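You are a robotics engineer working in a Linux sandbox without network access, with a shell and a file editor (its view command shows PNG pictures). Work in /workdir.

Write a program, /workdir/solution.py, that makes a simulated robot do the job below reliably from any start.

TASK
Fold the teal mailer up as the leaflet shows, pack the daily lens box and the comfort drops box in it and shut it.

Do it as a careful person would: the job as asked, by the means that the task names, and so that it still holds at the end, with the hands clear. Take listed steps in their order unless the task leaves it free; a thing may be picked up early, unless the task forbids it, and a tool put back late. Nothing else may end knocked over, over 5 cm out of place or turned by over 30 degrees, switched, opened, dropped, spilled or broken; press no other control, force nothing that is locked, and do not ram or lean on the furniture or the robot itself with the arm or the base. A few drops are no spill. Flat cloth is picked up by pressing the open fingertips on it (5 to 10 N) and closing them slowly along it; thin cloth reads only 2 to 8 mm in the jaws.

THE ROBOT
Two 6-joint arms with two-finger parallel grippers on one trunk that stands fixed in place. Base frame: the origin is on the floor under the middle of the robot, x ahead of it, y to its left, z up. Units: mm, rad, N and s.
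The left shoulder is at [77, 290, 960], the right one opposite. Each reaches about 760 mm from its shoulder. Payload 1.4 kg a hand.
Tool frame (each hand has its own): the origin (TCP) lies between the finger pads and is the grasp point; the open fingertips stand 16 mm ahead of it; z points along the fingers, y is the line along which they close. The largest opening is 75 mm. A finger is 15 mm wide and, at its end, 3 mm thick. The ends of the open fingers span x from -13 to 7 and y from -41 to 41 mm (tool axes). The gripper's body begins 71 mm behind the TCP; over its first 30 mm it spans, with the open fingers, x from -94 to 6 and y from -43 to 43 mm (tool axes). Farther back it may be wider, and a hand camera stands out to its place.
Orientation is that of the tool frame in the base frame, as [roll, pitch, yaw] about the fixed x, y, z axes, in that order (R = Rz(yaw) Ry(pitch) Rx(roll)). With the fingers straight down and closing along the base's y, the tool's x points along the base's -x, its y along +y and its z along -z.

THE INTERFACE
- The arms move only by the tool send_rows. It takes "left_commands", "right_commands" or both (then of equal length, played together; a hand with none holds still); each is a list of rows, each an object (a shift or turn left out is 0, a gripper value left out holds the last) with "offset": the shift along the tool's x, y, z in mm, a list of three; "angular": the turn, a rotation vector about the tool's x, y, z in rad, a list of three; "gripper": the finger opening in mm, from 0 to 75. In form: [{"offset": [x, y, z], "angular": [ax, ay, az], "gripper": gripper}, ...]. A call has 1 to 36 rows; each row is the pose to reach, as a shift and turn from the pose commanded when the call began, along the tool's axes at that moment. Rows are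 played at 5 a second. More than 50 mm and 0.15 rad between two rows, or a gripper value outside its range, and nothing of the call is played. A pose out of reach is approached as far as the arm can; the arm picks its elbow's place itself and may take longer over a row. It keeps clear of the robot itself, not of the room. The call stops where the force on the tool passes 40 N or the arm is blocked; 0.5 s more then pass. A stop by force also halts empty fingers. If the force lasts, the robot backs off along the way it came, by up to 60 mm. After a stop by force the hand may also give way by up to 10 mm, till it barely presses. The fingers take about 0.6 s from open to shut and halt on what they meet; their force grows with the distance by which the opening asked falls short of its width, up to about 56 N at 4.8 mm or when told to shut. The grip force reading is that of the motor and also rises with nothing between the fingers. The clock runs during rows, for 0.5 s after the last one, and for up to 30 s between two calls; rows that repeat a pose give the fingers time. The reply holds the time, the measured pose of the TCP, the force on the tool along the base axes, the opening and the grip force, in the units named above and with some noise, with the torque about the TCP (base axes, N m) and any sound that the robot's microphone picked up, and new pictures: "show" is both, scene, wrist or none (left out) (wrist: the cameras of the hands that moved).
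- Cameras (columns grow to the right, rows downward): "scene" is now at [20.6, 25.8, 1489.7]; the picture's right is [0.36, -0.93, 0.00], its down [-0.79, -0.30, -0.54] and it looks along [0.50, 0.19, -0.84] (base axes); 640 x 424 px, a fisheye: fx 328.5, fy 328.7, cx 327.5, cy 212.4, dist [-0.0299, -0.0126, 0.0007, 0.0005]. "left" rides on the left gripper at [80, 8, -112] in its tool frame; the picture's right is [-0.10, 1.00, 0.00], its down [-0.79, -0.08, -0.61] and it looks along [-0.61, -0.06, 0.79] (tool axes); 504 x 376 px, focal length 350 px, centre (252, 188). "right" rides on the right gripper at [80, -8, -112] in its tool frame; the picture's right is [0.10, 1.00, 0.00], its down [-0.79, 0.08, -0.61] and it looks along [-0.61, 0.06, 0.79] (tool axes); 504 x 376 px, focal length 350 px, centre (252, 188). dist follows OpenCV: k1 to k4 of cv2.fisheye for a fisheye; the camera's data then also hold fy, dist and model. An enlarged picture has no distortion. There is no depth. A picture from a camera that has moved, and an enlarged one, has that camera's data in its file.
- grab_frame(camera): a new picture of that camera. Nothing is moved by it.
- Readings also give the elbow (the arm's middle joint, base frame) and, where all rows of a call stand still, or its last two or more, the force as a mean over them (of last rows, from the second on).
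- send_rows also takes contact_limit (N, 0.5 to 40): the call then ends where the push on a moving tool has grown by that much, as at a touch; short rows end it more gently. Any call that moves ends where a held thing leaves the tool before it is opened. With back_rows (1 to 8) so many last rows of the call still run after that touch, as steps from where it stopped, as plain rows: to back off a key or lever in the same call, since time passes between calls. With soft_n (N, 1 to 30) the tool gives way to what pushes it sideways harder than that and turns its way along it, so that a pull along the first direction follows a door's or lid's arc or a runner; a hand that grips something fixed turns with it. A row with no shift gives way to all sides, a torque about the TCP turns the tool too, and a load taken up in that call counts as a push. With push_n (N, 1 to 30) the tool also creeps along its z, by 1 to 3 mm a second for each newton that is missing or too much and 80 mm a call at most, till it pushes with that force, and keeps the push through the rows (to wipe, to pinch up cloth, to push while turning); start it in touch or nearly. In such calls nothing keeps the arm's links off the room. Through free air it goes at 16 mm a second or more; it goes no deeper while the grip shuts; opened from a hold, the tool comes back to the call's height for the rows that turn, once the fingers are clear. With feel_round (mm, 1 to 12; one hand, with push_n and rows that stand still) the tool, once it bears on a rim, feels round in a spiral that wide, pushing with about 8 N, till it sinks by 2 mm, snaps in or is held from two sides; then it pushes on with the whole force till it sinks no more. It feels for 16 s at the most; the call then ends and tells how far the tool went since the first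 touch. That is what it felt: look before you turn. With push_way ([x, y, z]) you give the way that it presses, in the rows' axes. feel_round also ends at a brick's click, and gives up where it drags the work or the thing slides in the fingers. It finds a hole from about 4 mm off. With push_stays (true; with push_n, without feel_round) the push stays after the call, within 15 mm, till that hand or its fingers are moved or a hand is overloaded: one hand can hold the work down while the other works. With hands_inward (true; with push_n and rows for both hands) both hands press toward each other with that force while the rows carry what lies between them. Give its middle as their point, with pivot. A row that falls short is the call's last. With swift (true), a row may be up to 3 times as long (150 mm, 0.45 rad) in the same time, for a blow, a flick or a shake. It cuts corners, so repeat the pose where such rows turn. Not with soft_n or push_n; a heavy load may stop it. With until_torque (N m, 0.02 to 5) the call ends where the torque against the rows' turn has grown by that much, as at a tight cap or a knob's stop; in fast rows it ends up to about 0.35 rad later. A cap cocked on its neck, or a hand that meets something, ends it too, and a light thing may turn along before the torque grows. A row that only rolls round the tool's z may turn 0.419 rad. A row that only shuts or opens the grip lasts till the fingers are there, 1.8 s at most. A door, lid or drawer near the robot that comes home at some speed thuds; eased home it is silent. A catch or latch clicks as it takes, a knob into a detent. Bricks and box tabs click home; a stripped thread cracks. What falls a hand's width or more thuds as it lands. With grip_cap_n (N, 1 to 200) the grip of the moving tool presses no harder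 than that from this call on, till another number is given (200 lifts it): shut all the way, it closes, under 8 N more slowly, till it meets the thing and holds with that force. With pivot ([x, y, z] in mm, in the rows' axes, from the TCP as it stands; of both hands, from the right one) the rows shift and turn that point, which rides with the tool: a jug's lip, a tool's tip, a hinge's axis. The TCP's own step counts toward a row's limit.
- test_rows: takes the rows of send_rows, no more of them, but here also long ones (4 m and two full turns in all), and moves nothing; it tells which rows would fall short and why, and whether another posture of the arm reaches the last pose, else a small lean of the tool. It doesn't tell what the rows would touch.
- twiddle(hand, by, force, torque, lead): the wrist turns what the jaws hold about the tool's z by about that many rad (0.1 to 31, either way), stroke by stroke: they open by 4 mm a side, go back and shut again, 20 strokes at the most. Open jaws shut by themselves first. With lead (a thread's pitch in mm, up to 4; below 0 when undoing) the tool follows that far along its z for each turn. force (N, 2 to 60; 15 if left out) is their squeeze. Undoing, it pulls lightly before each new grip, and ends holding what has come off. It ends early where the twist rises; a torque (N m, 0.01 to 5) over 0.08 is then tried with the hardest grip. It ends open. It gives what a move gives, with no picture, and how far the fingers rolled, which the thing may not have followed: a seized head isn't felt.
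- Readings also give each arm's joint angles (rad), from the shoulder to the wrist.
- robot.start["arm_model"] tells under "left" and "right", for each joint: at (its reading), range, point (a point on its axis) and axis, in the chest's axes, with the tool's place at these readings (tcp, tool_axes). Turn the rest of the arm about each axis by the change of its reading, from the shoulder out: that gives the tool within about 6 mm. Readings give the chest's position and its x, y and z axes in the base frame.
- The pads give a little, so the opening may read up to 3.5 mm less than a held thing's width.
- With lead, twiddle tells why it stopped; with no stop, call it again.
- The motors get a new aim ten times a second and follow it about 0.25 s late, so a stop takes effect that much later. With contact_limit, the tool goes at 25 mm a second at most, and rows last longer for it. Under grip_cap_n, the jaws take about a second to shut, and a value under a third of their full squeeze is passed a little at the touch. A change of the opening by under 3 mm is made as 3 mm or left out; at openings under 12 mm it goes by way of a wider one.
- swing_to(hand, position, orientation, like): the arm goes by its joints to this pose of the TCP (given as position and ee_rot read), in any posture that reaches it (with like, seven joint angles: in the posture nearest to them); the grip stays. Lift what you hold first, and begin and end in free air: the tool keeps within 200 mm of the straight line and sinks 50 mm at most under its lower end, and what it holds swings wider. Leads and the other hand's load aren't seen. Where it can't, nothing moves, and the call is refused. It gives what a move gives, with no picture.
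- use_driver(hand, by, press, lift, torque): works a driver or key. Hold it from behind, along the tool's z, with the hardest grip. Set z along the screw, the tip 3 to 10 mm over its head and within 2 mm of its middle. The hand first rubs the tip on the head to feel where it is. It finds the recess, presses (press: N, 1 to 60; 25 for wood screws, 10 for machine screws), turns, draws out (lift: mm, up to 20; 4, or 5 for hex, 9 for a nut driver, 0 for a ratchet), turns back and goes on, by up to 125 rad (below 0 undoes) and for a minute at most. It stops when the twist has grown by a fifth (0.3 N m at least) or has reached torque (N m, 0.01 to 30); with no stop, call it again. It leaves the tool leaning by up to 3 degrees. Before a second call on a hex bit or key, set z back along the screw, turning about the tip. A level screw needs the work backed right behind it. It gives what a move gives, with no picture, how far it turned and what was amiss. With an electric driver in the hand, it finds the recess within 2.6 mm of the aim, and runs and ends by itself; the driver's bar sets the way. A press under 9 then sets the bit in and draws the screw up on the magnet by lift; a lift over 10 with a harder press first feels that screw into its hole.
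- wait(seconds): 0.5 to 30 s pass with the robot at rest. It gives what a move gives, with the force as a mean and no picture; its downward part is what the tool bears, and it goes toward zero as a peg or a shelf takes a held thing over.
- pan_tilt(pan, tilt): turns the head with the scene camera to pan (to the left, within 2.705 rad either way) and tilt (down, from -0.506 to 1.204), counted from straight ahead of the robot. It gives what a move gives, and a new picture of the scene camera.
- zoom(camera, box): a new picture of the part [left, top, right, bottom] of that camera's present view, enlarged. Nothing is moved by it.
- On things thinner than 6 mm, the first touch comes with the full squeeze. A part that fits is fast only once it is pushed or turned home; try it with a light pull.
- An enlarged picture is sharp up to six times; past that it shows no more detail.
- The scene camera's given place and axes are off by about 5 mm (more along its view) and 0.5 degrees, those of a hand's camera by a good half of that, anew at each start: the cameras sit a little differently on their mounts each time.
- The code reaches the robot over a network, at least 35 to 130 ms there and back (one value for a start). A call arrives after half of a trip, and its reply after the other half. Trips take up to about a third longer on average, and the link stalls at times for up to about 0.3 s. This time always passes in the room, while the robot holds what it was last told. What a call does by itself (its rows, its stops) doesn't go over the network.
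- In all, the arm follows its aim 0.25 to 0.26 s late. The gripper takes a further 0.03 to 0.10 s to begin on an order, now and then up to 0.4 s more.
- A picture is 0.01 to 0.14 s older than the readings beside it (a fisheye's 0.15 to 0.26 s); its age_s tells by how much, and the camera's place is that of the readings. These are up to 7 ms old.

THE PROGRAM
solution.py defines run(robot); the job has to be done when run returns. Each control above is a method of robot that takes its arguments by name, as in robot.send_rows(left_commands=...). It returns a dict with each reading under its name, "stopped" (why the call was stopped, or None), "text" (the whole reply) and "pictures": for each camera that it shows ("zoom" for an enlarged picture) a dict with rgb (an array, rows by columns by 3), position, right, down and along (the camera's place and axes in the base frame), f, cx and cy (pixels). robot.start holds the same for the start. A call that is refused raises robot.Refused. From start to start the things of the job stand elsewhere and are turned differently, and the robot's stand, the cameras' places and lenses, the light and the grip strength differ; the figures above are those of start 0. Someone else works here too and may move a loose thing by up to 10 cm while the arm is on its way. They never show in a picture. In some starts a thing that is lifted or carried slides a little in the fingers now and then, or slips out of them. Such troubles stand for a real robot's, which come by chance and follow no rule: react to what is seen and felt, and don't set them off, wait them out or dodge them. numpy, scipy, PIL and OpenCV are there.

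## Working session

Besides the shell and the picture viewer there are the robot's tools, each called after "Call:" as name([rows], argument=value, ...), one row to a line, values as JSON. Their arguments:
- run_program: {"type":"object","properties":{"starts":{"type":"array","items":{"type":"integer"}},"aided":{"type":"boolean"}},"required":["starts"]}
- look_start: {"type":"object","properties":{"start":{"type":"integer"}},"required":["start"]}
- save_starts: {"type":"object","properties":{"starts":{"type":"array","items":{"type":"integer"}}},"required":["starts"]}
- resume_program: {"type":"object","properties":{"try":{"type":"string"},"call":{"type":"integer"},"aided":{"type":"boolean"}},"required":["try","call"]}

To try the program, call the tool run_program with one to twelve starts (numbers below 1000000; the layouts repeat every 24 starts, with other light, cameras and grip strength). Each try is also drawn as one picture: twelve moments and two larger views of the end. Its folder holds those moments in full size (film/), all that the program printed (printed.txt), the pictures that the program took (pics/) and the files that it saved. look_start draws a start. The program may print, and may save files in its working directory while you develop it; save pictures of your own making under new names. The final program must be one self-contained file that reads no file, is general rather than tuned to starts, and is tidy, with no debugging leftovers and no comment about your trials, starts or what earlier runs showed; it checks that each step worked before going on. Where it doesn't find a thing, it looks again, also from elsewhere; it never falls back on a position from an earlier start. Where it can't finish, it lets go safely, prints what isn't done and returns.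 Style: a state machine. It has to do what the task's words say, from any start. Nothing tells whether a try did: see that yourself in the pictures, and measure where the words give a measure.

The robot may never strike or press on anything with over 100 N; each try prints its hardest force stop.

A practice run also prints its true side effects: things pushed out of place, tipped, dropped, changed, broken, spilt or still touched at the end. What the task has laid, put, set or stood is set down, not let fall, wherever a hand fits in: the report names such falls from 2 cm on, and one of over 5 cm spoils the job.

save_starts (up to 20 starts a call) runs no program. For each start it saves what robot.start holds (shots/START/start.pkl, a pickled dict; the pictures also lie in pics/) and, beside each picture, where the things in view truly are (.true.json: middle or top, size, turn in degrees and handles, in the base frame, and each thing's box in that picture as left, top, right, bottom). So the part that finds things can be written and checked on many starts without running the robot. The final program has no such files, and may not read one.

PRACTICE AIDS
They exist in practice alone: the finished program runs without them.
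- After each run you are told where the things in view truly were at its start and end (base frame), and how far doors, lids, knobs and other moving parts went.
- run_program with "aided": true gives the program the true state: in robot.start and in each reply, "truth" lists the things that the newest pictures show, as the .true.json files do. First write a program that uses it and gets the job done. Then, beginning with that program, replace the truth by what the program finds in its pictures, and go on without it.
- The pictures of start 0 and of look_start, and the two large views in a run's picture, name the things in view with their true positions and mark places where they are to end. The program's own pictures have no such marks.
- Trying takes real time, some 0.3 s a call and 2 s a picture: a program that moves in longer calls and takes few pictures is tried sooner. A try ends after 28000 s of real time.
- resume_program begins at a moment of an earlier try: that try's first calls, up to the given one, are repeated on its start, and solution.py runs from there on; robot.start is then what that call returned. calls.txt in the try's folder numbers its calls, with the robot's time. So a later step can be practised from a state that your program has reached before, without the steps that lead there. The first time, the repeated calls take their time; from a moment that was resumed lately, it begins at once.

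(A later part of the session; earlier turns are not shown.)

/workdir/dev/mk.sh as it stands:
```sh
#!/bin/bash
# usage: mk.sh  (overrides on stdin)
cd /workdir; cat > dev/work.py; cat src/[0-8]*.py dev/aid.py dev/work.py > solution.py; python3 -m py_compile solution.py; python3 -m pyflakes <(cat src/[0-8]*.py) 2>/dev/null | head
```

```bash
cd /workdir && sed -n 340,660p src/60_job.py
```

```text
        self.mailer = Mailer(self.bench, self.mailer.angles)
        self.bear_down(hand)
        self.let_go_front(hand)

    # ------------------------------------------------------------ back wall

    def under_lid(self, side, angle):
        """The hand of that side with its lower finger under the lid, which lies in line with the back wall."""
        along, inward = back_way(angle)
        axes, grip = pointing([0.18, -1, -0.3], -inward), np.interp(angle, [45, 105], [75, 30])
        return self.on_side(Way(placing([54, 54, CARD / 2] + 120 * along - inward * CARD / 2, axes, (7, grip / 2, 16)), grip), side)

    def raise_back_wall(self):
        """Tips the blank over the table's edge to get a finger under the lid, then swings lid and back wall up."""
        self.drag(self.edge.shifted(self.edge.R[:, 0] * (FRONT_RIM - OVERHANG)), 5, 18, 3)
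        side = self.roomier_side(lambda side: [self.under_lid(side, 7).pose.shifted(self.way(-18, 100 * side, 6))])
        rig, worker, helper = self.rig, self.hands[side], self.hands[-side]
        tipper = self.placed(touching(np.array([-109, 25, CARD]), leaning(-140, 27, 105), -Z), -side)
        under = self.under_lid(side, 7).pose
        outside = under.shifted(self.way(-18, 100 * side, 6))
        self.park(worker)
        self.hover(helper, tipper, 0)
        self.hover(worker, outside, 75, 30)
        self.confirm()
        rig.move(helper, tipper.shifted(Z * 4), pace=10)
        rig.settle(helper)
        rig.move(helper, tipper.shifted(-Z * 4), push=-Z * 3, pace=2, hold=1)
        self.note('tipped')
        rig.go({worker: [Way(outside), Way(under)]}, pace=20)
        self.lift(helper, by=Z * 28)
        self.look(TIPPED)
        hold = self.placed(touching(np.array([-15, 30, CARD]), leaning(-32, 37, 105), -Z), -side)
        self.hover(helper, hold, 0)
        self.press({helper: hold}, 15)
        self.expect({'back': 48})
        rig.go({worker: [self.under_lid(side, angle) for angle in steps(7, 105, 5)]}, hold=3)
        self.note('rolled')
        rig.go({worker: [self.under_lid(side, angle) for angle in steps(105, 36, 5)]})
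        rig.move(worker, worker.aim.pose.shifted(self.way(-18, 110 * side, 25)))
        self.lift(helper, by=self.way(-15, 0, 20))

    def behind_lid(self, side, angle):
        """The hand of that side with its fingertips against the outer face of the lid."""
        along, inward = back_way(angle)
        spot = [54, 55, CARD / 2] + np.interp(angle, [45, 100], [115, 145]) * along - inward * CARD / 2
        return self.placed(touching(spot, leaning(-88, 62, -178), inward), side)

    def crease_back_wall(self):
        """Folds the back wall far over, so that it springs back to about upright."""
        start = self.mailer.angles['back'] - 18
        side = self.roomier_side(lambda side: [self.behind_lid(side, start).shifted(self.way(0, 100 * side, 22))])
        rig, worker, holder = self.rig, self.hands[side], self.hands[-side]
        self.hold_down(holder, self.placed(placing(np.array([0, 185, CARD]), leaning(-100, 29, -100)), -side), 75, 16)
        self.travel(worker, self.behind_lid(side, start).shifted(self.way(0, 100 * side, 22)), 0)
        rig.move(worker, self.behind_lid(side, start), pace=25)
        rig.go({worker: [Way(self.behind_lid(side, angle)) for angle in steps(start, 147, 5)]})
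        self.note('over')
        self.expect({'back': 81})
        rig.wait(12)
        rig.go({worker: [Way(self.behind_lid(side, angle)) for angle in steps(147, 68, 5)]})
        rig.move(worker, worker.aim.pose.shifted(self.way(10, 100 * side, 30)))
        self.lift(holder)

    # ------------------------------------------------------------ front wall

    def astride_front(self, side, angle, tip=0.0):
        """The hand of that side with the front wall between its fingers, while the base is tipped back by some degrees."""
        frame = Mailer(tipped_back(tip), {'front': angle}).frames()['front']
        return self.placed(frame.then(placing(np.array([-80, 42, CARD / 2]), pointing([cosd(32), -sind(32), 0], Z))), side)

    def on_back_of_blank(self, side, angle):
        """The hand of that side with its fingertips on the lid, which lies in line with the back wall."""
        along, inward = back_way(angle)
        return self.placed(touching([54, 45, CARD / 2] + 86 * along + inward * CARD / 2, leaning(-50, 35, 120), -inward), side)

    def raise_front_wall(self):
        """Presses the lid down, which lifts the front wall; then takes that and bends it up against the table."""
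        side, tip = (-1 if self.mailer.pose.p[1] > 0 else 1), self.mailer.angles['back']
        rig, worker, helper = self.rig, self.hands[side], self.hands[-side]
        self.park(worker)
        self.hover(helper, self.on_back_of_blank(-side, tip), 0)
        self.confirm()
        rig.go({helper: [Way(self.on_back_of_blank(-side, angle)) for angle in steps(tip, 6, 6)]}, pace=10)
        self.press({helper: self.on_back_of_blank(-side, 0)}, 6)
        self.note('tipped')
        astride = self.astride_front(side, 0, tip)
        blocks = Mailer(self.mailer.pose.then(tipped_back(tip)), self.mailer.angles).blocks()
        rig.travel(worker, astride.shifted(self.way(front_way(tip)[0] * 55)), self.clutter + blocks, 50)
        rig.move(worker, astride, pace=15)
        self.pinch(worker)
        self.lift(helper, by=self.way(0, -60 * side, 120))
        self.expect({'front': 48})
        rig.go({worker: [Way(self.astride_front(side, 92 * share, tip * (1 - share)), push=-Z * 6 * share) for share in steps(0, 1, 0.08)]}, hold=8)
        self.note('bent')
        rig.ease(worker, [Way(self.astride_front(side, angle)) for angle in steps(88, 58, 6)])
        rig.set_grip(worker, 40)
        self.lift(worker, by=self.way(front_way(65)[0] * 55))

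    def outside_front(self, side, angle, push=0.0):
        """The hand of that side astride the front wall, its near finger against the wall's outer face."""
        tilt, lean, grip, depth = (np.interp(angle, [30, 60, 90, 120, 145], row) for row in (
            [30, 28, 20, 15, 10], [25, 30, 34, 36, 36], [75, 75, 50, 30, 30], [18, 18, 14, 10, 9]))
        along, inward = front_way(angle)
        down = X * sind(tilt) - Z * cosd(tilt)
        axes = pointing(down * cosd(lean) - Y * sind(lean), cross(down, Y))
        rim = [-54, 22, CARD / 2] + 62 * along - inward * CARD / 2
        tip = rim + depth * (down if angle < 90 - tilt else -along)
        return self.on_side(Way(placing(tip, axes, (7, -grip / 2, 16)), grip, inward * push), side)

    def crease_front_wall(self):
        """Hooks the raised front wall and folds it far over, so that it springs back to about upright."""
        first = self.mailer.angles['front'] - 10
        side = 1 if self.mailer.pose.p[1] > 0 else -1
        rig, worker, holder = self.rig, self.hands[side], self.hands[-side]
        self.park(worker)
        self.hold_down(holder, self.placed(touching(np.array([17, 36, CARD]), leaning(-110, 39, 75), -Z), -side), 0, 25)
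        hooked = self.outside_front(side, first).pose
        beside = hooked.shifted(self.way(-12, 0, 2))
        self.hover(worker, beside, 75, 35)
        rig.go({worker: [Way(beside), Way(hooked)]}, pace=8)
        self.note('hooked')
        self.expect({'front': 90, ('front ear', 1): -9, ('front ear', -1): -9})
        rig.go({holder: [holder.aim._replace(push=self.way(-3, 0, -25))],
                worker: [self.outside_front(side, angle, min((angle - first) / 5, 4)) for angle in steps(first, first + 25, 5)]})
        rig.strive(worker, [self.outside_front(side, angle, 5) for angle in steps(first + 30, 140, 5)], 13)
        rig.strive(worker, [self.outside_front(side, angle)._replace(push=self.way(2, 0, -9)) for angle in steps(143, 150, 3)], 18)
        self.note('over')
        rig.wait(8)
        rig.ease(worker, [self.outside_front(side, angle) for angle in steps(150, 140, 4)])
        rig.go({worker: [self.outside_front(side, angle) for angle in steps(135, 75, 5)]})
        self.lift(worker, by=self.way(-10, 10 * side, 45))
        self.lift(holder, by=self.way(0, -25 * side, 25))

    # ------------------------------------------------------------ ears

    def behind_ear(self, wall, side, angle, push=0.0):
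        """The hand of that side with its fingertips against the outer face of an ear, low down."""
        axes = leaning(*(np.interp(angle, [0, 40, 80, 115, 150], row) for row in EAR_LEANS[wall]))
        end = 1 if wall == 'back' else -1
        spot, inward = outer_face((wall + ' ear', 1), {(wall + ' ear', 1): max(angle, 0), wall: 82 if end > 0 else 87}, 69.5 * end + 1.5, 119)
        spot = spot + min(angle, 0) * np.array([-0.75 * end, 0, 0]) - Y * np.interp(angle, [-25, 0], [10, 0])
        return self.on_side(Way(touching(spot, axes, inward), 0, inward * push), side)

    def pinch_front(self, hand):
        astride = self.astride_front(hand.side, min(self.mailer.angles['front'], 88))
        self.travel(hand, astride.shifted(Z * 58), 36)
        self.confirm()
        self.rig.move(hand, astride.shifted(Z * 2), pace=15)
        self.pinch(hand)

    def bear_down(self, hand):
        """Sets the pinched mailer down with its front wall upright, and presses it on the table."""
        upright = self.astride_front(hand.side, 87)
        self.check_pinch(hand)
        self.rig.go({hand: [Way(upright.shifted(Z * 3)), *(Way(upright, push=-Z * newtons) for newtons in (0, 10, 20))]}, pace=12)
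        self.check_pinch(hand)

    def hold_front(self, hand):
        self.pinch_front(hand)
        self.bear_down(hand)
        self.look()

    def let_go_front(self, hand):
        self.rig.go({hand: [Way(hand.aim.pose)]})
        self.rig.set_grip(hand, 30)
        self.lift(hand, by=Z * 58)

    def crease_ears(self, side):
        """Folds both ears of a side far in, so that they spring back to about square."""
        rig, worker, holder = self.rig, self.hands[side], self.hands[-side]
        self.hold_front(holder)
        for wall in ('back', 'front'):
            if self.mailer.angles[wall + ' ear', side] > EAR_FOLDED:
                continue
            first = min(self.mailer.angles[wall + ' ear', side], 0) - 25
            start = self.behind_ear(wall, side, first).pose
            self.travel(worker, start.shifted(self.way(0, 25 * side, 12)), 0)
            rig.move(worker, start, pace=15)
            self.expect({(wall + ' ear', side): 85})
            rig.go({worker: [self.behind_ear(wall, side, angle, np.clip(angle / 10, 0, 1.5)) for angle in steps(first, 20, 8)]})
            rig.strive(worker, [self.behind_ear(wall, side, angle, 2) for angle in steps(28, 152, 8)], 7, stride=3)
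            self.note('over')
            rig.wait(6)
            rig.ease(worker, [self.behind_ear(wall, side, angle) for angle in steps(150, 60, 8)])
            self.lift(worker, by=self.way(-8, 25 * side, 25))
        self.let_go_front(holder)

    # ------------------------------------------------------------ side walls

    def astride_back_ear(self, side, angle):
        """The hand of that side with the back ear alone between its fingers, while the back wall is at this angle."""
        return self.placed(tipped_back(90 - angle).then(astride_side(29, 25, 45)), side)

    def hold_back_ear(self, hand):
        """Takes a back ear and draws it down on the base, which sets the back wall upright."""
        rig, side, first = self.rig, hand.side, self.mailer.angles['back']
        astride = self.astride_back_ear(side, first)
        self.travel(hand, astride.shifted(-60 * astride.R[:, 2]), 36)
        rig.move(hand, astride, pace=15)
        self.pinch(hand)
        self.expect({'back': 90})
        rig.go({hand: [Way(self.astride_back_ear(side, first + share * (91 - first)), push=-Z * 10 * share) for share in steps(0, 1, 0.2)]})
        rig.move(hand, hand.aim.pose, push=-Z * 16, hold=1)

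    def let_go_back_ear(self, hand):
        self.rig.go({hand: [Way(hand.aim.pose)]})
        self.rig.set_grip(hand, 24)
        self.lift(hand, by=self.way(-40, 0, 55))

    def rolling_side(self, side, fold, push=0.0):
        """The hand of that side on a side wall whose three creases are folded by so many degrees in all."""
        inward_lean, forward_lean, u = (np.interp(fold, [20, 50, 90, 120, 200, 250], row) for row in (
            [58, 52, 22, 0, 0, 0], [0, 0, 20, 35, 35, 43], [-30, -30, -22, -14, -12, 12]))
        axes = pointing([np.tan(np.radians(forward_lean)), -np.tan(np.radians(inward_lean)), -1], Y)
        over = max(fold - 90, 0)
        top = min(0.8 * over, 88)
        angles = {('outer', 1): min(fold, 90), ('top', 1): top, ('inner', 1): over - top}
        ramp = 103 - inward_lean
        if fold < ramp:
            rim, inward = outer_face(('inner', 1), angles, u, 218)
            spot = rim - 22 * (Y * cosd(ramp) + Z * sind(ramp))
        else:
            spot, inward = outer_face(('inner', 1), angles, u, np.interp(fold, [50, 100, 150, 195, 245], [196, 196, 180, 180, 203]))
        grip = np.interp(fold, [115, 165], [0, 44]) if fold < 180 else np.interp(fold, [180, 225, 270], [106, 96, 93]) - spot[1]
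        tip = (np.interp(fold, [90, 150], [1.5, 7]), -grip / 2 - np.interp(fold, [150, 210], [2.5, 0]), 16)
        return self.on_side(Way(placing(spot, axes, tip), grip, inward * push), side)

    def round_side(self, side, angle):
        """The hand of that side wide open round a curled side wall, one finger against its outer face."""
        spot, inward = outer_face(('outer', 1), {('outer', 1): angle}, -14, 138)
        axes = pointing([np.interp(angle, [35, 90], [0.3, 0.6]), np.interp(angle, [35, 90], [-1.2, -0.55]), -1], Y)
        return self.on_side(Way(placing(spot, axes, (7, 37.5, 16)), 75, 2 * inward), side)

    def raise_flat_side(self, side):
        """Lifts the mailer to get a fingertip under a flat side wall, sets it down, and raises and curls the wall."""
        rig, worker, holder = self.rig, self.hands[side], self.hands[-side]
        under = self.rolling_side(side, 20).pose
        outside = under.shifted(self.way(0, 40 * side, 8))
        self.pinch_front(holder)
        self.hover(worker, outside, 0)
        raised = holder.aim.pose.shifted(Z * 50) if self.latched else self.astride_front(-side, 72).shifted(Z * 85)
        rig.go({holder: [Way(holder.aim.pose), Way(raised)]}, pace=15)
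        self.check_pinch(holder)
        rig.go({worker: [Way(outside), Way(under)]}, pace=12)
        self.note('under')
        self.bear_down(holder)
        self.look()
        self.expect(of_side(SPRUNG, side))
        rig.strive(worker, [self.rolling_side(side, fold, 2) for fold in steps(20, 90, 5)], 6, stride=4)
        self.note('90')
        rig.strive(worker, [self.rolling_side(side, fold, 5) for fold in steps(96, 180, 7)], 14)
        self.note('180')
        return 187

    def raise_curled_side(self, side):
        """Pushes a side wall that has sprung back upright again, and gets a fingertip on its inner half."""
        rig, worker = self.rig, self.hands[side]
        self.hold_front(self.hands[-side])
        first = self.mailer.angles['outer', side] - 10
        start = self.round_side(side, first).pose
        self.travel(worker, start.shifted(-45 * start.R[:, 2]), 75)
        rig.move(worker, start, pace=12)
        self.note('round')
        rig.strive(worker, [self.round_side(side, angle) for angle in steps(first, 90, 5)], 6, stride=4)
        self.note('90')
        rig.go({worker: [self.rolling_side(side, 195)]}, pace=6)
        self.note('195')
        return 200

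    def seat_tabs(self, hand):
        """Squeezes a rolled wall until its tabs are over their slots, then leans the gripper's body on its top."""
        def astride(*place):
            return self.placed(astride_side(*place), hand.side)

        rig = self.rig
        for z in (14, 12, 10):
            rig.move(hand, astride(16, z, 43), 30, pace=4)
            rig.set_grip(hand, 0)
            rig.wait(1)
            self.note('shut')
            if hand.width < 11:
                break
        rig.clicks = 0
        rig.set_grip(hand, 0, newtons=10)
        rig.go({hand: [Way(astride(18, 17, 47)), Way(astride(21, 21, 52))]}, pace=2, hold=1)
        for z in steps(20, 8, 1.2):
            if rig.clicks >= 2 or hand.force[2] > 31 or not rig.follow({hand: [Way(astride(21, z, 52), push=-Z * 8)]}, hold=2):
                break
        self.note('pressed')
        rig.move(hand, astride(21, 20, 52))
        rig.set_grip(hand, 30)
        return rig.clicks >= 2

    def roll_side_wall(self, side):
        """Raises a side wall, rolls its inner half over the ears and squeezes its tabs into their slots."""
        rig, worker, holder, angles = self.rig, self.hands[side], self.hands[-side], self.mailer.angles
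        begun = self.raise_curled_side(side) if angles['top', side] + angles['inner', side] > 45 else self.raise_flat_side(side)
        let_go = self.let_go_front if self.latched else self.let_go_back_ear
        if not self.latched:
            self.expect({('outer', side): 90, ('top', side): 65, ('inner', side): begun - 160})
            self.let_go_front(holder)
            self.look()
            self.hold_back_ear(holder)
            self.note('held')
            self.look()
            self.expect(of_side(SPRUNG, side))
        rig.strive(worker, [self.rolling_side(side, fold)._replace(push=-Z * 6) for fold in steps(begun, 215, 7)], 14)
        self.note('215')
        rig.ease(worker, [self.rolling_side(side, fold) for fold in steps(222, 250, 7)])
        self.note('250')
        if self.seat_tabs(worker):
            self.latched.append(side)
            self.lock(of_side(LATCHED, side))
        self.lift(worker, by=self.way(-45, 0, 65))
        let_go(holder)
        if len(self.latched) == 2:
            self.lock({'front': 90, 'back': 91})
```

```bash
cd /workdir && cat src/62_close.py src/70_machine.py
```

```text
    # ------------------------------------------------------------ packing

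    def inside_lid(self, side, angle, push=0.0):
        """The hand of that side with its fingertips against the inner face of the lid."""
        spot, inward = outer_face('lid', {'back': 90, 'lid': angle}, 200, 35)
        axes = leaning(*(np.interp(angle, [-45, -20, 0], row) for row in ([-30, -25, -21], [55, 61, 70], [160, 158, 155])))
        return self.on_side(Way(touching(spot + CARD * inward, axes, -inward), 0, -inward * push), side)

    def open_lid(self):
        """Bends the lid back, out of the wrists' way."""
        side = self.roomier_side(lambda side: [self.inside_lid(side, angle).pose for angle in (14, -42)])
        rig, worker, holder = self.rig, self.hands[side], self.hands[-side]
        self.hold_front(holder)
        self.travel(worker, self.inside_lid(side, 14).pose, 0)
        self.expect({'lid': -16})
        rig.strive(worker, [self.inside_lid(side, angle, np.clip(-angle / 4, 0, 3)) for angle in steps(7, -42, 7)], 6, stride=3)
        self.note('opened')
        rig.wait(3)
        rig.ease(worker, [self.inside_lid(side, angle) for angle in steps(-42, 0, 7)])
        self.park(worker)
        self.let_go_front(holder)

    def in_the_way(self, product, pose):
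        """Whether a product that lies there would hinder the blank or the hands."""
        corners = pose.map(np.array(list(combinations((-0.5, 0.5), (-0.5, 0.5), [0]))) * product.size)
        near = np.linalg.norm(corners - self.mailer.pose.p, axis=1).min() < 250 and not self.latched
        return near or np.abs(self.bench.local(corners)[:, 1]).min() < 335

    def under_hand(self, hand, product, expected, tolerance):
        """Where the hand's camera shows a product that should lie there."""
        seen = find_product(product, self.eyes.from_hand(hand), expected.p[2], expected)
        if seen is None or np.dot(seen.gap(expected), [1, 100]) > tolerance:
            raise Trouble(f'the {product.name} is not where it was')
        return seen

    def pick_up(self, product):
        """Takes a product by its long sides, looking as the hand comes down. Returns the hand, and its pose on the product."""
        rig, lying = self.rig, self.find(product)
        hand = self.hands[1 if lying.p[1] > self.bench.p[1] else -1]
        grasp = max((GRASP, flat(0, 0, 180).then(GRASP)),
                    key=lambda grasp: hand.margin(lying.then(grasp).shifted(Z * 70)))
        self.hover(hand, lying.then(grasp), 75, 70)
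        lying = self.under_hand(hand, product, lying, 30)
        rig.move(hand, lying.then(grasp).shifted(Z * 26), pace=15)
        rig.settle(hand)
        lying = self.lying[product] = self.under_hand(hand, product, lying, 15)
        rig.follow({hand: [Way(lying.then(grasp))]}, pace=3, contact_limit=11)
        if hand.pose().p[2] > lying.then(grasp).p[2] + 7:
            raise Trouble('the fingers came down on something')
        self.under_hand(hand, product, lying, 12)
        self.carried = (hand, [lying.then(grasp).shifted(Z * height) for height in (20, 0)])
        rig.set_grip(hand, 0, newtons=10)
        rig.wait(1)
        self.check_grip(product)
        return hand, grasp

    def check_grip(self, product):
        self.note('grip', product)
        if abs(self.carried[0].width + 1.5 - product.size[1]) > 6:
            self.carried = None
            raise Trouble(f'the {product.name} is not between the fingers')

    def slid(self, hand, product, grasp):
        """How far a product has slid lengthwise in the fingers."""
        held = hand.pose().then(grasp.inverted())
        return held.R[:, 0] * held.local(self.under_hand(hand, product, flat(*held.p[:2], yaw_of(held), held.p[2]), 35).p)[0]

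    def carry(self, product, poses):
        hand, way_back = self.carried
        for pose in poses:
            self.rig.move(hand, pose, pace=25)
            self.check_grip(product)
            way_back.insert(0, pose)

    def set_down(self, product, pose, rise):
        rig, hand = self.rig, self.carried[0]
        rig.move(hand, pose.shifted(Z * 8), pace=15)
        rig.settle(hand)
        rig.move(hand, pose, pace=4, hold=1)
        self.note('down')
        self.carried = None
        rig.set_grip(hand, product.size[1] + 9)
        self.lift(hand, by=Z * rise)

    def move_aside(self, product):
        """Lays a product on the nearest free spot that is out of the way."""
        hand, grasp = self.pick_up(product)
        clutter, lying = stacked(self.clutter), self.lying[product]
        spots = [on_table(x, self.bench.p[1] + hand.side * v, 0 if grasp is GRASP else 180)
                 for x, v in combinations(steps(self.edge.p[0] + 80, 440, 20), (385, 405, 425, 445))]
        spots = [spot for spot in spots if not self.in_the_way(product, spot)
                 and distances(clutter, spot.map(np.outer((-40, 0, 40), X))).min() > 55]
        if not spots:
            raise Trouble(f'there is no room for the {product.name}')
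        spot = min(spots, key=lambda spot: np.linalg.norm(spot.p - [350, lying.p[1], TABLE]))
        self.carry(product, [pose.then(grasp).shifted(Z * 16) for pose in (lying, spot)])
        self.lying[product] = spot
        self.set_down(product, spot.then(grasp), 35)

    def floor(self):
        """How high over the table the next product is to lie in the mailer."""
        return CARD + sum(product.size[2] for product in self.packed)

    def pack(self, product):
        """Sets a product down in the mailer, on those that are in it."""
        hand, grasp = self.pick_up(product)

        def at(u, v, z, yaw=-90):
            return self.mailer.pose.then(flat(u, v * hand.side, yaw * hand.side, z)).then(GRASP)

        self.carry(product, [hand.aim.pose.shifted(Z * 16), at(-5, 215, 16, 0), at(-5, 190, 85), at(4, 0, 85)])
        self.rig.settle(hand)
        self.confirm()
        slid = self.slid(hand, product, grasp)
        self.carry(product, [at(4, 0, height).shifted(-slid) for height in (85, self.floor() + 16)])
        self.note('over', hand.name)
        self.set_down(product, at(4, 0, self.floor()).shifted(-slid), 80 - self.floor())

    def lies_inside(self, product):
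        seen = find_product(product, self.eyes.from_head(self.mailer.pose.at(0, 0, self.floor()), 110), TABLE + self.floor())
        return seen is not None and (np.abs(self.mailer.pose.local(seen.p))[:2] < (28, 32)).all()

    # ------------------------------------------------------------ wings and tuck

    def behind_wing(self, side, angle, push=0.0):
        """The hand of that side with its fingertips against the outer face of a wing."""
        axes = leaning(*(np.interp(angle, [-30, 0, 40, 80, 115, 150], row) for row in WING_LEANS))
        spot, inward = outer_face(('wing', 1), {'back': 90, 'lid': self.mailer.angles['lid'], ('wing', 1): max(angle, 0)}, 176, 114)
        return self.on_side(Way(touching(spot + min(angle, 0) * 0.7 * inward, axes, inward), 0, inward * push), side)

    def crease_wing(self, side):
        """Folds a wing far in, so that it springs back to about square."""
        rig, worker, holder = self.rig, self.hands[side], self.hands[-side]
        self.hold_front(holder)
        start = self.behind_wing(side, -30).pose
        self.travel(worker, start.shifted(self.way(0, 30 * side, 5)), 0)
        rig.move(worker, start, pace=15)
        self.expect({('wing', side): 85})
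        rig.go({worker: [self.behind_wing(side, angle, np.clip(angle / 6, 0, 3)) for angle in steps(-30, 20, 8)]})
        rig.strive(worker, [self.behind_wing(side, angle, 4) for angle in steps(28, 152, 8)], 9, stride=3)
        self.note('over')
        rig.wait(6)
        rig.ease(worker, [self.behind_wing(side, angle) for angle in steps(150, 60, 8)])
        self.lift(worker, by=self.way(-5, 30 * side, 10))
        self.let_go_front(holder)

    def astride_tuck(self, side, lid, tuck):
        """The hand of that side with a corner of the tuck between its fingers."""
        frame = Mailer(ORIGIN, {'back': 90, 'lid': lid, 'tuck': tuck}).frames()['tuck']
        return self.placed(frame.then(placing(np.array([250, 48, CARD / 2]), pointing([-sind(32), -cosd(32), 0], Z))), side)

    def crease_tuck(self):
        """Pinches the tuck and bends it in, then draws the lid upright by it."""
        side = self.roomier_side(lambda side: [self.astride_tuck(side, self.mailer.angles['lid'], 0)])
        rig, worker, holder = self.rig, self.hands[side], self.hands[-side]
        self.hold_front(holder)
        lid, first = self.mailer.angles['lid'], self.mailer.angles['tuck']
        pose = self.astride_tuck(side, lid, first)
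        self.travel(worker, pose.shifted(self.way(0, 36 * side, 0)), 45)
        rig.move(worker, pose, pace=15)
        self.pinch(worker)
        self.expect({'lid': -5, 'tuck': 55})
        rig.strive(worker, [Way(self.astride_tuck(side, *angles)) for angles in between((lid, first), (-25, 102), 8)[1:]], 6, stride=4)
        self.note('bent')
        rig.wait(2)
        rig.strive(worker, [Way(self.astride_tuck(side, -25 + 31 * share, 102 - 40 * share)) for share in steps(0.2, 1, 0.2)], 6, stride=3)
        self.note('up')
        rig.wait(5)
        rig.ease(worker, [Way(self.astride_tuck(side, 6 - 12 * share, 62 - 7 * share)) for share in steps(0, 1, 0.25)])
        rig.set_grip(worker, 40)
        self.lift(worker, by=self.way(0, 45 * side, 0))
        self.let_go_front(holder)

    # ------------------------------------------------------------ shutting

    def astride_corner(self, side, lid, tuck, reach, push=0.0):
        """The hand of that side with one fingertip on the tuck, so far from its crease, and the other on or over the lid."""
        angles = {'back': 90, 'lid': lid, 'tuck': tuck}
        on_tuck, on_lid = outer_face('tuck', angles, 219.5 + reach, -15)[0], outer_face('lid', angles, 117.5 + LID_REACH, -15)[0]
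        span = on_lid - on_tuck
        tilt, grip = max(np.degrees(np.arctan2(span[2], span[0])), -6), np.linalg.norm(span)
        push = push * np.array([np.interp(lid, [30, 60], [-0.5, 1.5]), 0, -3.5])
        return self.on_side(Way(placing(on_tuck, across_lid(tilt), (7, -grip / 2, 16)), grip, push), side)

    def on_lid(self, side, lid, tilt, grip):
        """The hand of that side with its far fingertip on the lid."""
        spot, inward = outer_face('lid', {'back': 90, 'lid': lid}, 117.5 + LID_REACH, -15)
        return self.on_side(Way(placing(spot, across_lid(tilt), (7, grip / 2, 16)), grip, 3 * inward), side)

    def behind_back_wall(self, side):
        """The hand of that side with its fingertips behind the back wall."""
        return self.placed(touching(np.array([55.5, 15, 50]), leaning(-97, 68, 180), -X), side)

    def rim_shows(self, side):
        """Whether the front wall's cut edge shows on that side, as it does unless the tuck lies over it."""
        rim = self.mailer.pose.map(np.array([[(u, v * side, 64.5) for v in range(44, 62, 2)] for u in steps(-57, -51, 0.5)]))
        picture = self.eyes.from_head(rim, 100)
        self.note('rim %.2f' % sample(picture.teal, picture.project(rim)).mean(1).min())
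        return sample(picture.teal, picture.project(rim)).mean(1).min() < 0

    def tucked(self):
        """Whether the tuck's end is inside the front wall."""
        angles = self.mailer.angles
        return angles['lid'] > 60 and angles['lid'] + angles['tuck'] > 160

    def swing_lid(self, worker, helper):
        """Swings the lid down with its tuck bent far enough to pass inside the front wall, and further after a miss."""
        rig, side, lid, tuck = self.rig, worker.side, self.mailer.angles['lid'], self.mailer.angles['tuck']
        start, stop = self.astride_corner(side, lid, tuck, 25), self.behind_back_wall(-side).shifted(self.way(-2, 0, 0))
        self.travel(helper, stop.shifted(self.way(28, -40 * side, 10)), 0)
        self.hover(worker, start.pose, start.grip)
        self.confirm()
        rig.go({helper: [Way(stop.shifted(self.way(11, 0, 0))), Way(stop)]}, pace=6)
        rig.settle(helper)
        self.look()
        rig.move(worker, self.astride_corner(side, lid, tuck, 25).pose.shifted(Z * 5), pace=12)
        rig.settle(worker)
        way = [(max(angle, lid + 2 + i), fold + 8 * (self.swings > 0 and fold > 110), reach) for i, (angle, fold, reach) in enumerate(LID_WAY)]
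        self.swings += 1
        self.lock({('wing', 1): 88, ('wing', -1): 88})
        for a, b in pairs([(lid, tuck, 25), *way]):
            corners = between(a, b, 4)
            rig.strive(worker, [self.astride_corner(side, *corner, min((corner[0] - lid) / 12, 1)) for corner in corners], 8,
                       helper=[Way(stop, push=self.way(np.interp(corner[0], [34, 58], [0, -1]), 0, 0)) for corner in corners])
            self.note('%d,%d' % b[:2])
            if b[1] > 90:
                self.lock({'lid': b[0], 'tuck': b[1]})
                self.look()
        rig.go({worker: [self.on_lid(side, *corner) for corner in ((68, 32, 38), (70, 18, 46), (72, 8, 54))], helper: [Way(stop)]}, pace=4)
        self.lock({'lid': 70, 'tuck': 104})
        with suppress(Trouble):     # a tuck that stands out spoils the fit
            self.look()
        self.note('in')
        return self.rim_shows(-side)

    def shut_lid(self):
        """Gets the tuck inside the front wall, presses the lid home and holds it there until its crease has set."""
        side = 1 if self.mailer.pose.p[1] > 0 else -1
        rig, worker, helper, lid, tucked = self.rig, self.hands[side], self.hands[-side], self.mailer.angles['lid'], self.tucked()
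        if tucked:
            self.hover(worker, self.on_lid(side, lid, 8, 54).pose, 54)
            self.confirm()
        elif not self.swing_lid(worker, helper):
            self.lock({'lid': 47, 'tuck': 55})
            rig.ease(worker, [self.on_lid(side, angle, 8, 54) for angle in steps(72, 25, 6)])
            raise Trouble('the tuck went down outside the front wall')
        self.lock({'lid': 91, 'tuck': 88})
        rig.strive(worker, [self.on_lid(side, angle, 8, 54) for angle in steps(74, 92, 3)], 15)
        self.note('pressed')
        rig.wait(25)
        self.lift(worker, by=self.way(-10, 30 * side, 110))
        if not tucked:
            self.lift(helper, by=self.way(28, -40 * side, 10))


# ---------------------------------------------------------------- the state machine

TRIES_A_STEP, MISHAPS_IN_A_ROW = 4, 6

# A step that lasts is not gone back to once it has been seen to be done.
Step = namedtuple('Step', 'name done work lasts', defaults=(True,))


def steps_of(job):
    """The steps in their order, each with whether the latest look shows it to be done."""
    yield Step('survey the table', job.bench is not None, job.survey)
    angles, sides = job.mailer.angles, {1: 'left', -1: 'right'}
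    for product in PRODUCTS if len(job.latched) < 2 else ():
        yield Step(f'lay the {product.name} aside', not job.in_the_way(product, job.lying[product]), partial(job.move_aside, product), False)
    yield Step('raise the back wall', angles['back'] > 30, job.raise_back_wall)
    yield Step('bring the mailer within reach', job.near(job.bench, *BENCH_TOLERANCES) or angles['lid'] > 20, job.bring_to_bench, False)
    yield Step('raise the front wall', angles['front'] > 30, job.raise_front_wall)
    yield Step('fold the front wall up', angles['front'] > 76, job.crease_front_wall)
    yield Step('fold the back wall up', angles['back'] > 72, job.crease_back_wall)
    for side, name in sides.items():
        yield Step(f'fold the {name} ears in', min(angles['front ear', side], angles['back ear', side]) > EAR_FOLDED,
                   partial(job.crease_ears, side))
    for side, name in sides.items():
        yield Step(f'roll the {name} side wall in', side in job.latched, partial(job.roll_side_wall, side))
    yield Step('bend the lid back', angles['lid'] < -6, job.open_lid)
    for product in PRODUCTS:
        yield Step(f'pack the {product.name}', product in job.packed, partial(job.pack, product))
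    for side, name in sides.items():
        yield Step(f'bend the {name} wing in', angles['wing', side] > 74, partial(job.crease_wing, side))
    yield Step('bend the tuck', angles['tuck'] > 42, job.crease_tuck)
    yield Step('shut the lid', angles['lid'] > 86 and job.tucked(), job.shut_lid)


class Machine:
    """Looks, chooses the first step that is not done, carries it out, and looks again. Each state returns the next."""

    def __init__(self, job):
        self.job, self.step, self.passed, self.tries, self.mishaps = job, None, set(), Counter(), 0

    def choose(self):
        for self.step in steps_of(self.job):
            if not self.step.done and self.step.name not in self.passed:
                self.tries[self.step.name] += 1
                return self.work if self.tries[self.step.name] <= TRIES_A_STEP else self.give_up
            if self.step.lasts:
                self.passed.add(self.step.name)
        print('Done: the mailer is folded, packed and shut.')
        return None

    def work(self):
        print('Step:', self.step.name)
        self.step.work()
        self.mishaps = 0
        return self.inspect

    def inspect(self):
        self.job.take_stock()
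        return self.choose

    def recover(self):
        self.job.back_off()
        if self.job.bench is None:
            return self.choose
        with suppress(Trouble):     # the hands may still hide too much
            self.job.look()
        return self.inspect

    def give_up(self):
        with suppress(Trouble, self.job.rig.robot.Refused):
            self.job.back_off()
            self.job.park()
        print('Not done:', self.step.name, 'and what comes after it.')

    def run(self):
        state = self.choose
        while state:
            try:
                state = state()
            except (Trouble, self.job.rig.robot.Refused) as trouble:
                print('Trouble:', trouble)
                self.mishaps += 1
                state = self.recover if self.mishaps < MISHAPS_IN_A_ROW else self.give_up


def run(robot):
    Machine(Job(robot)).run()
```

```bash
cd /workdir && (cat dev/inject.py; echo "TRIES_A_STEP=3; FAULTS={1:['miss'],9:['miss'],0:['drop2d']}") | dev/mk.sh; tail -5 solution.py; grep -n "FAULT" runs/065_start0/log.txt
```

```text
            s.rig.move(hand,hand.aim.pose.toward(pose,0.55),pace=25); s.rig.set_grip(hand,70); s.rig.set_grip(hand,0,newtons=10); s.note('dropped')
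        Job.carry(s,product,[pose])
Dev.carry=carry
PRODS[:]=[]
TRIES_A_STEP=3; FAULTS={1:['miss'],9:['miss'],0:['drop2d']}
133:  FAULT drop3d
```

```bash
cd /workdir && (cat dev/inject.py; echo "TRIES_A_STEP=3; FAULTS={1:['miss'],9:['miss'],0:['drop3d']}") | dev/mk.sh; tail -2 solution.py
```

```text
PRODS[:]=[]
TRIES_A_STEP=3; FAULTS={1:['miss'],9:['miss'],0:['drop3d']}
```

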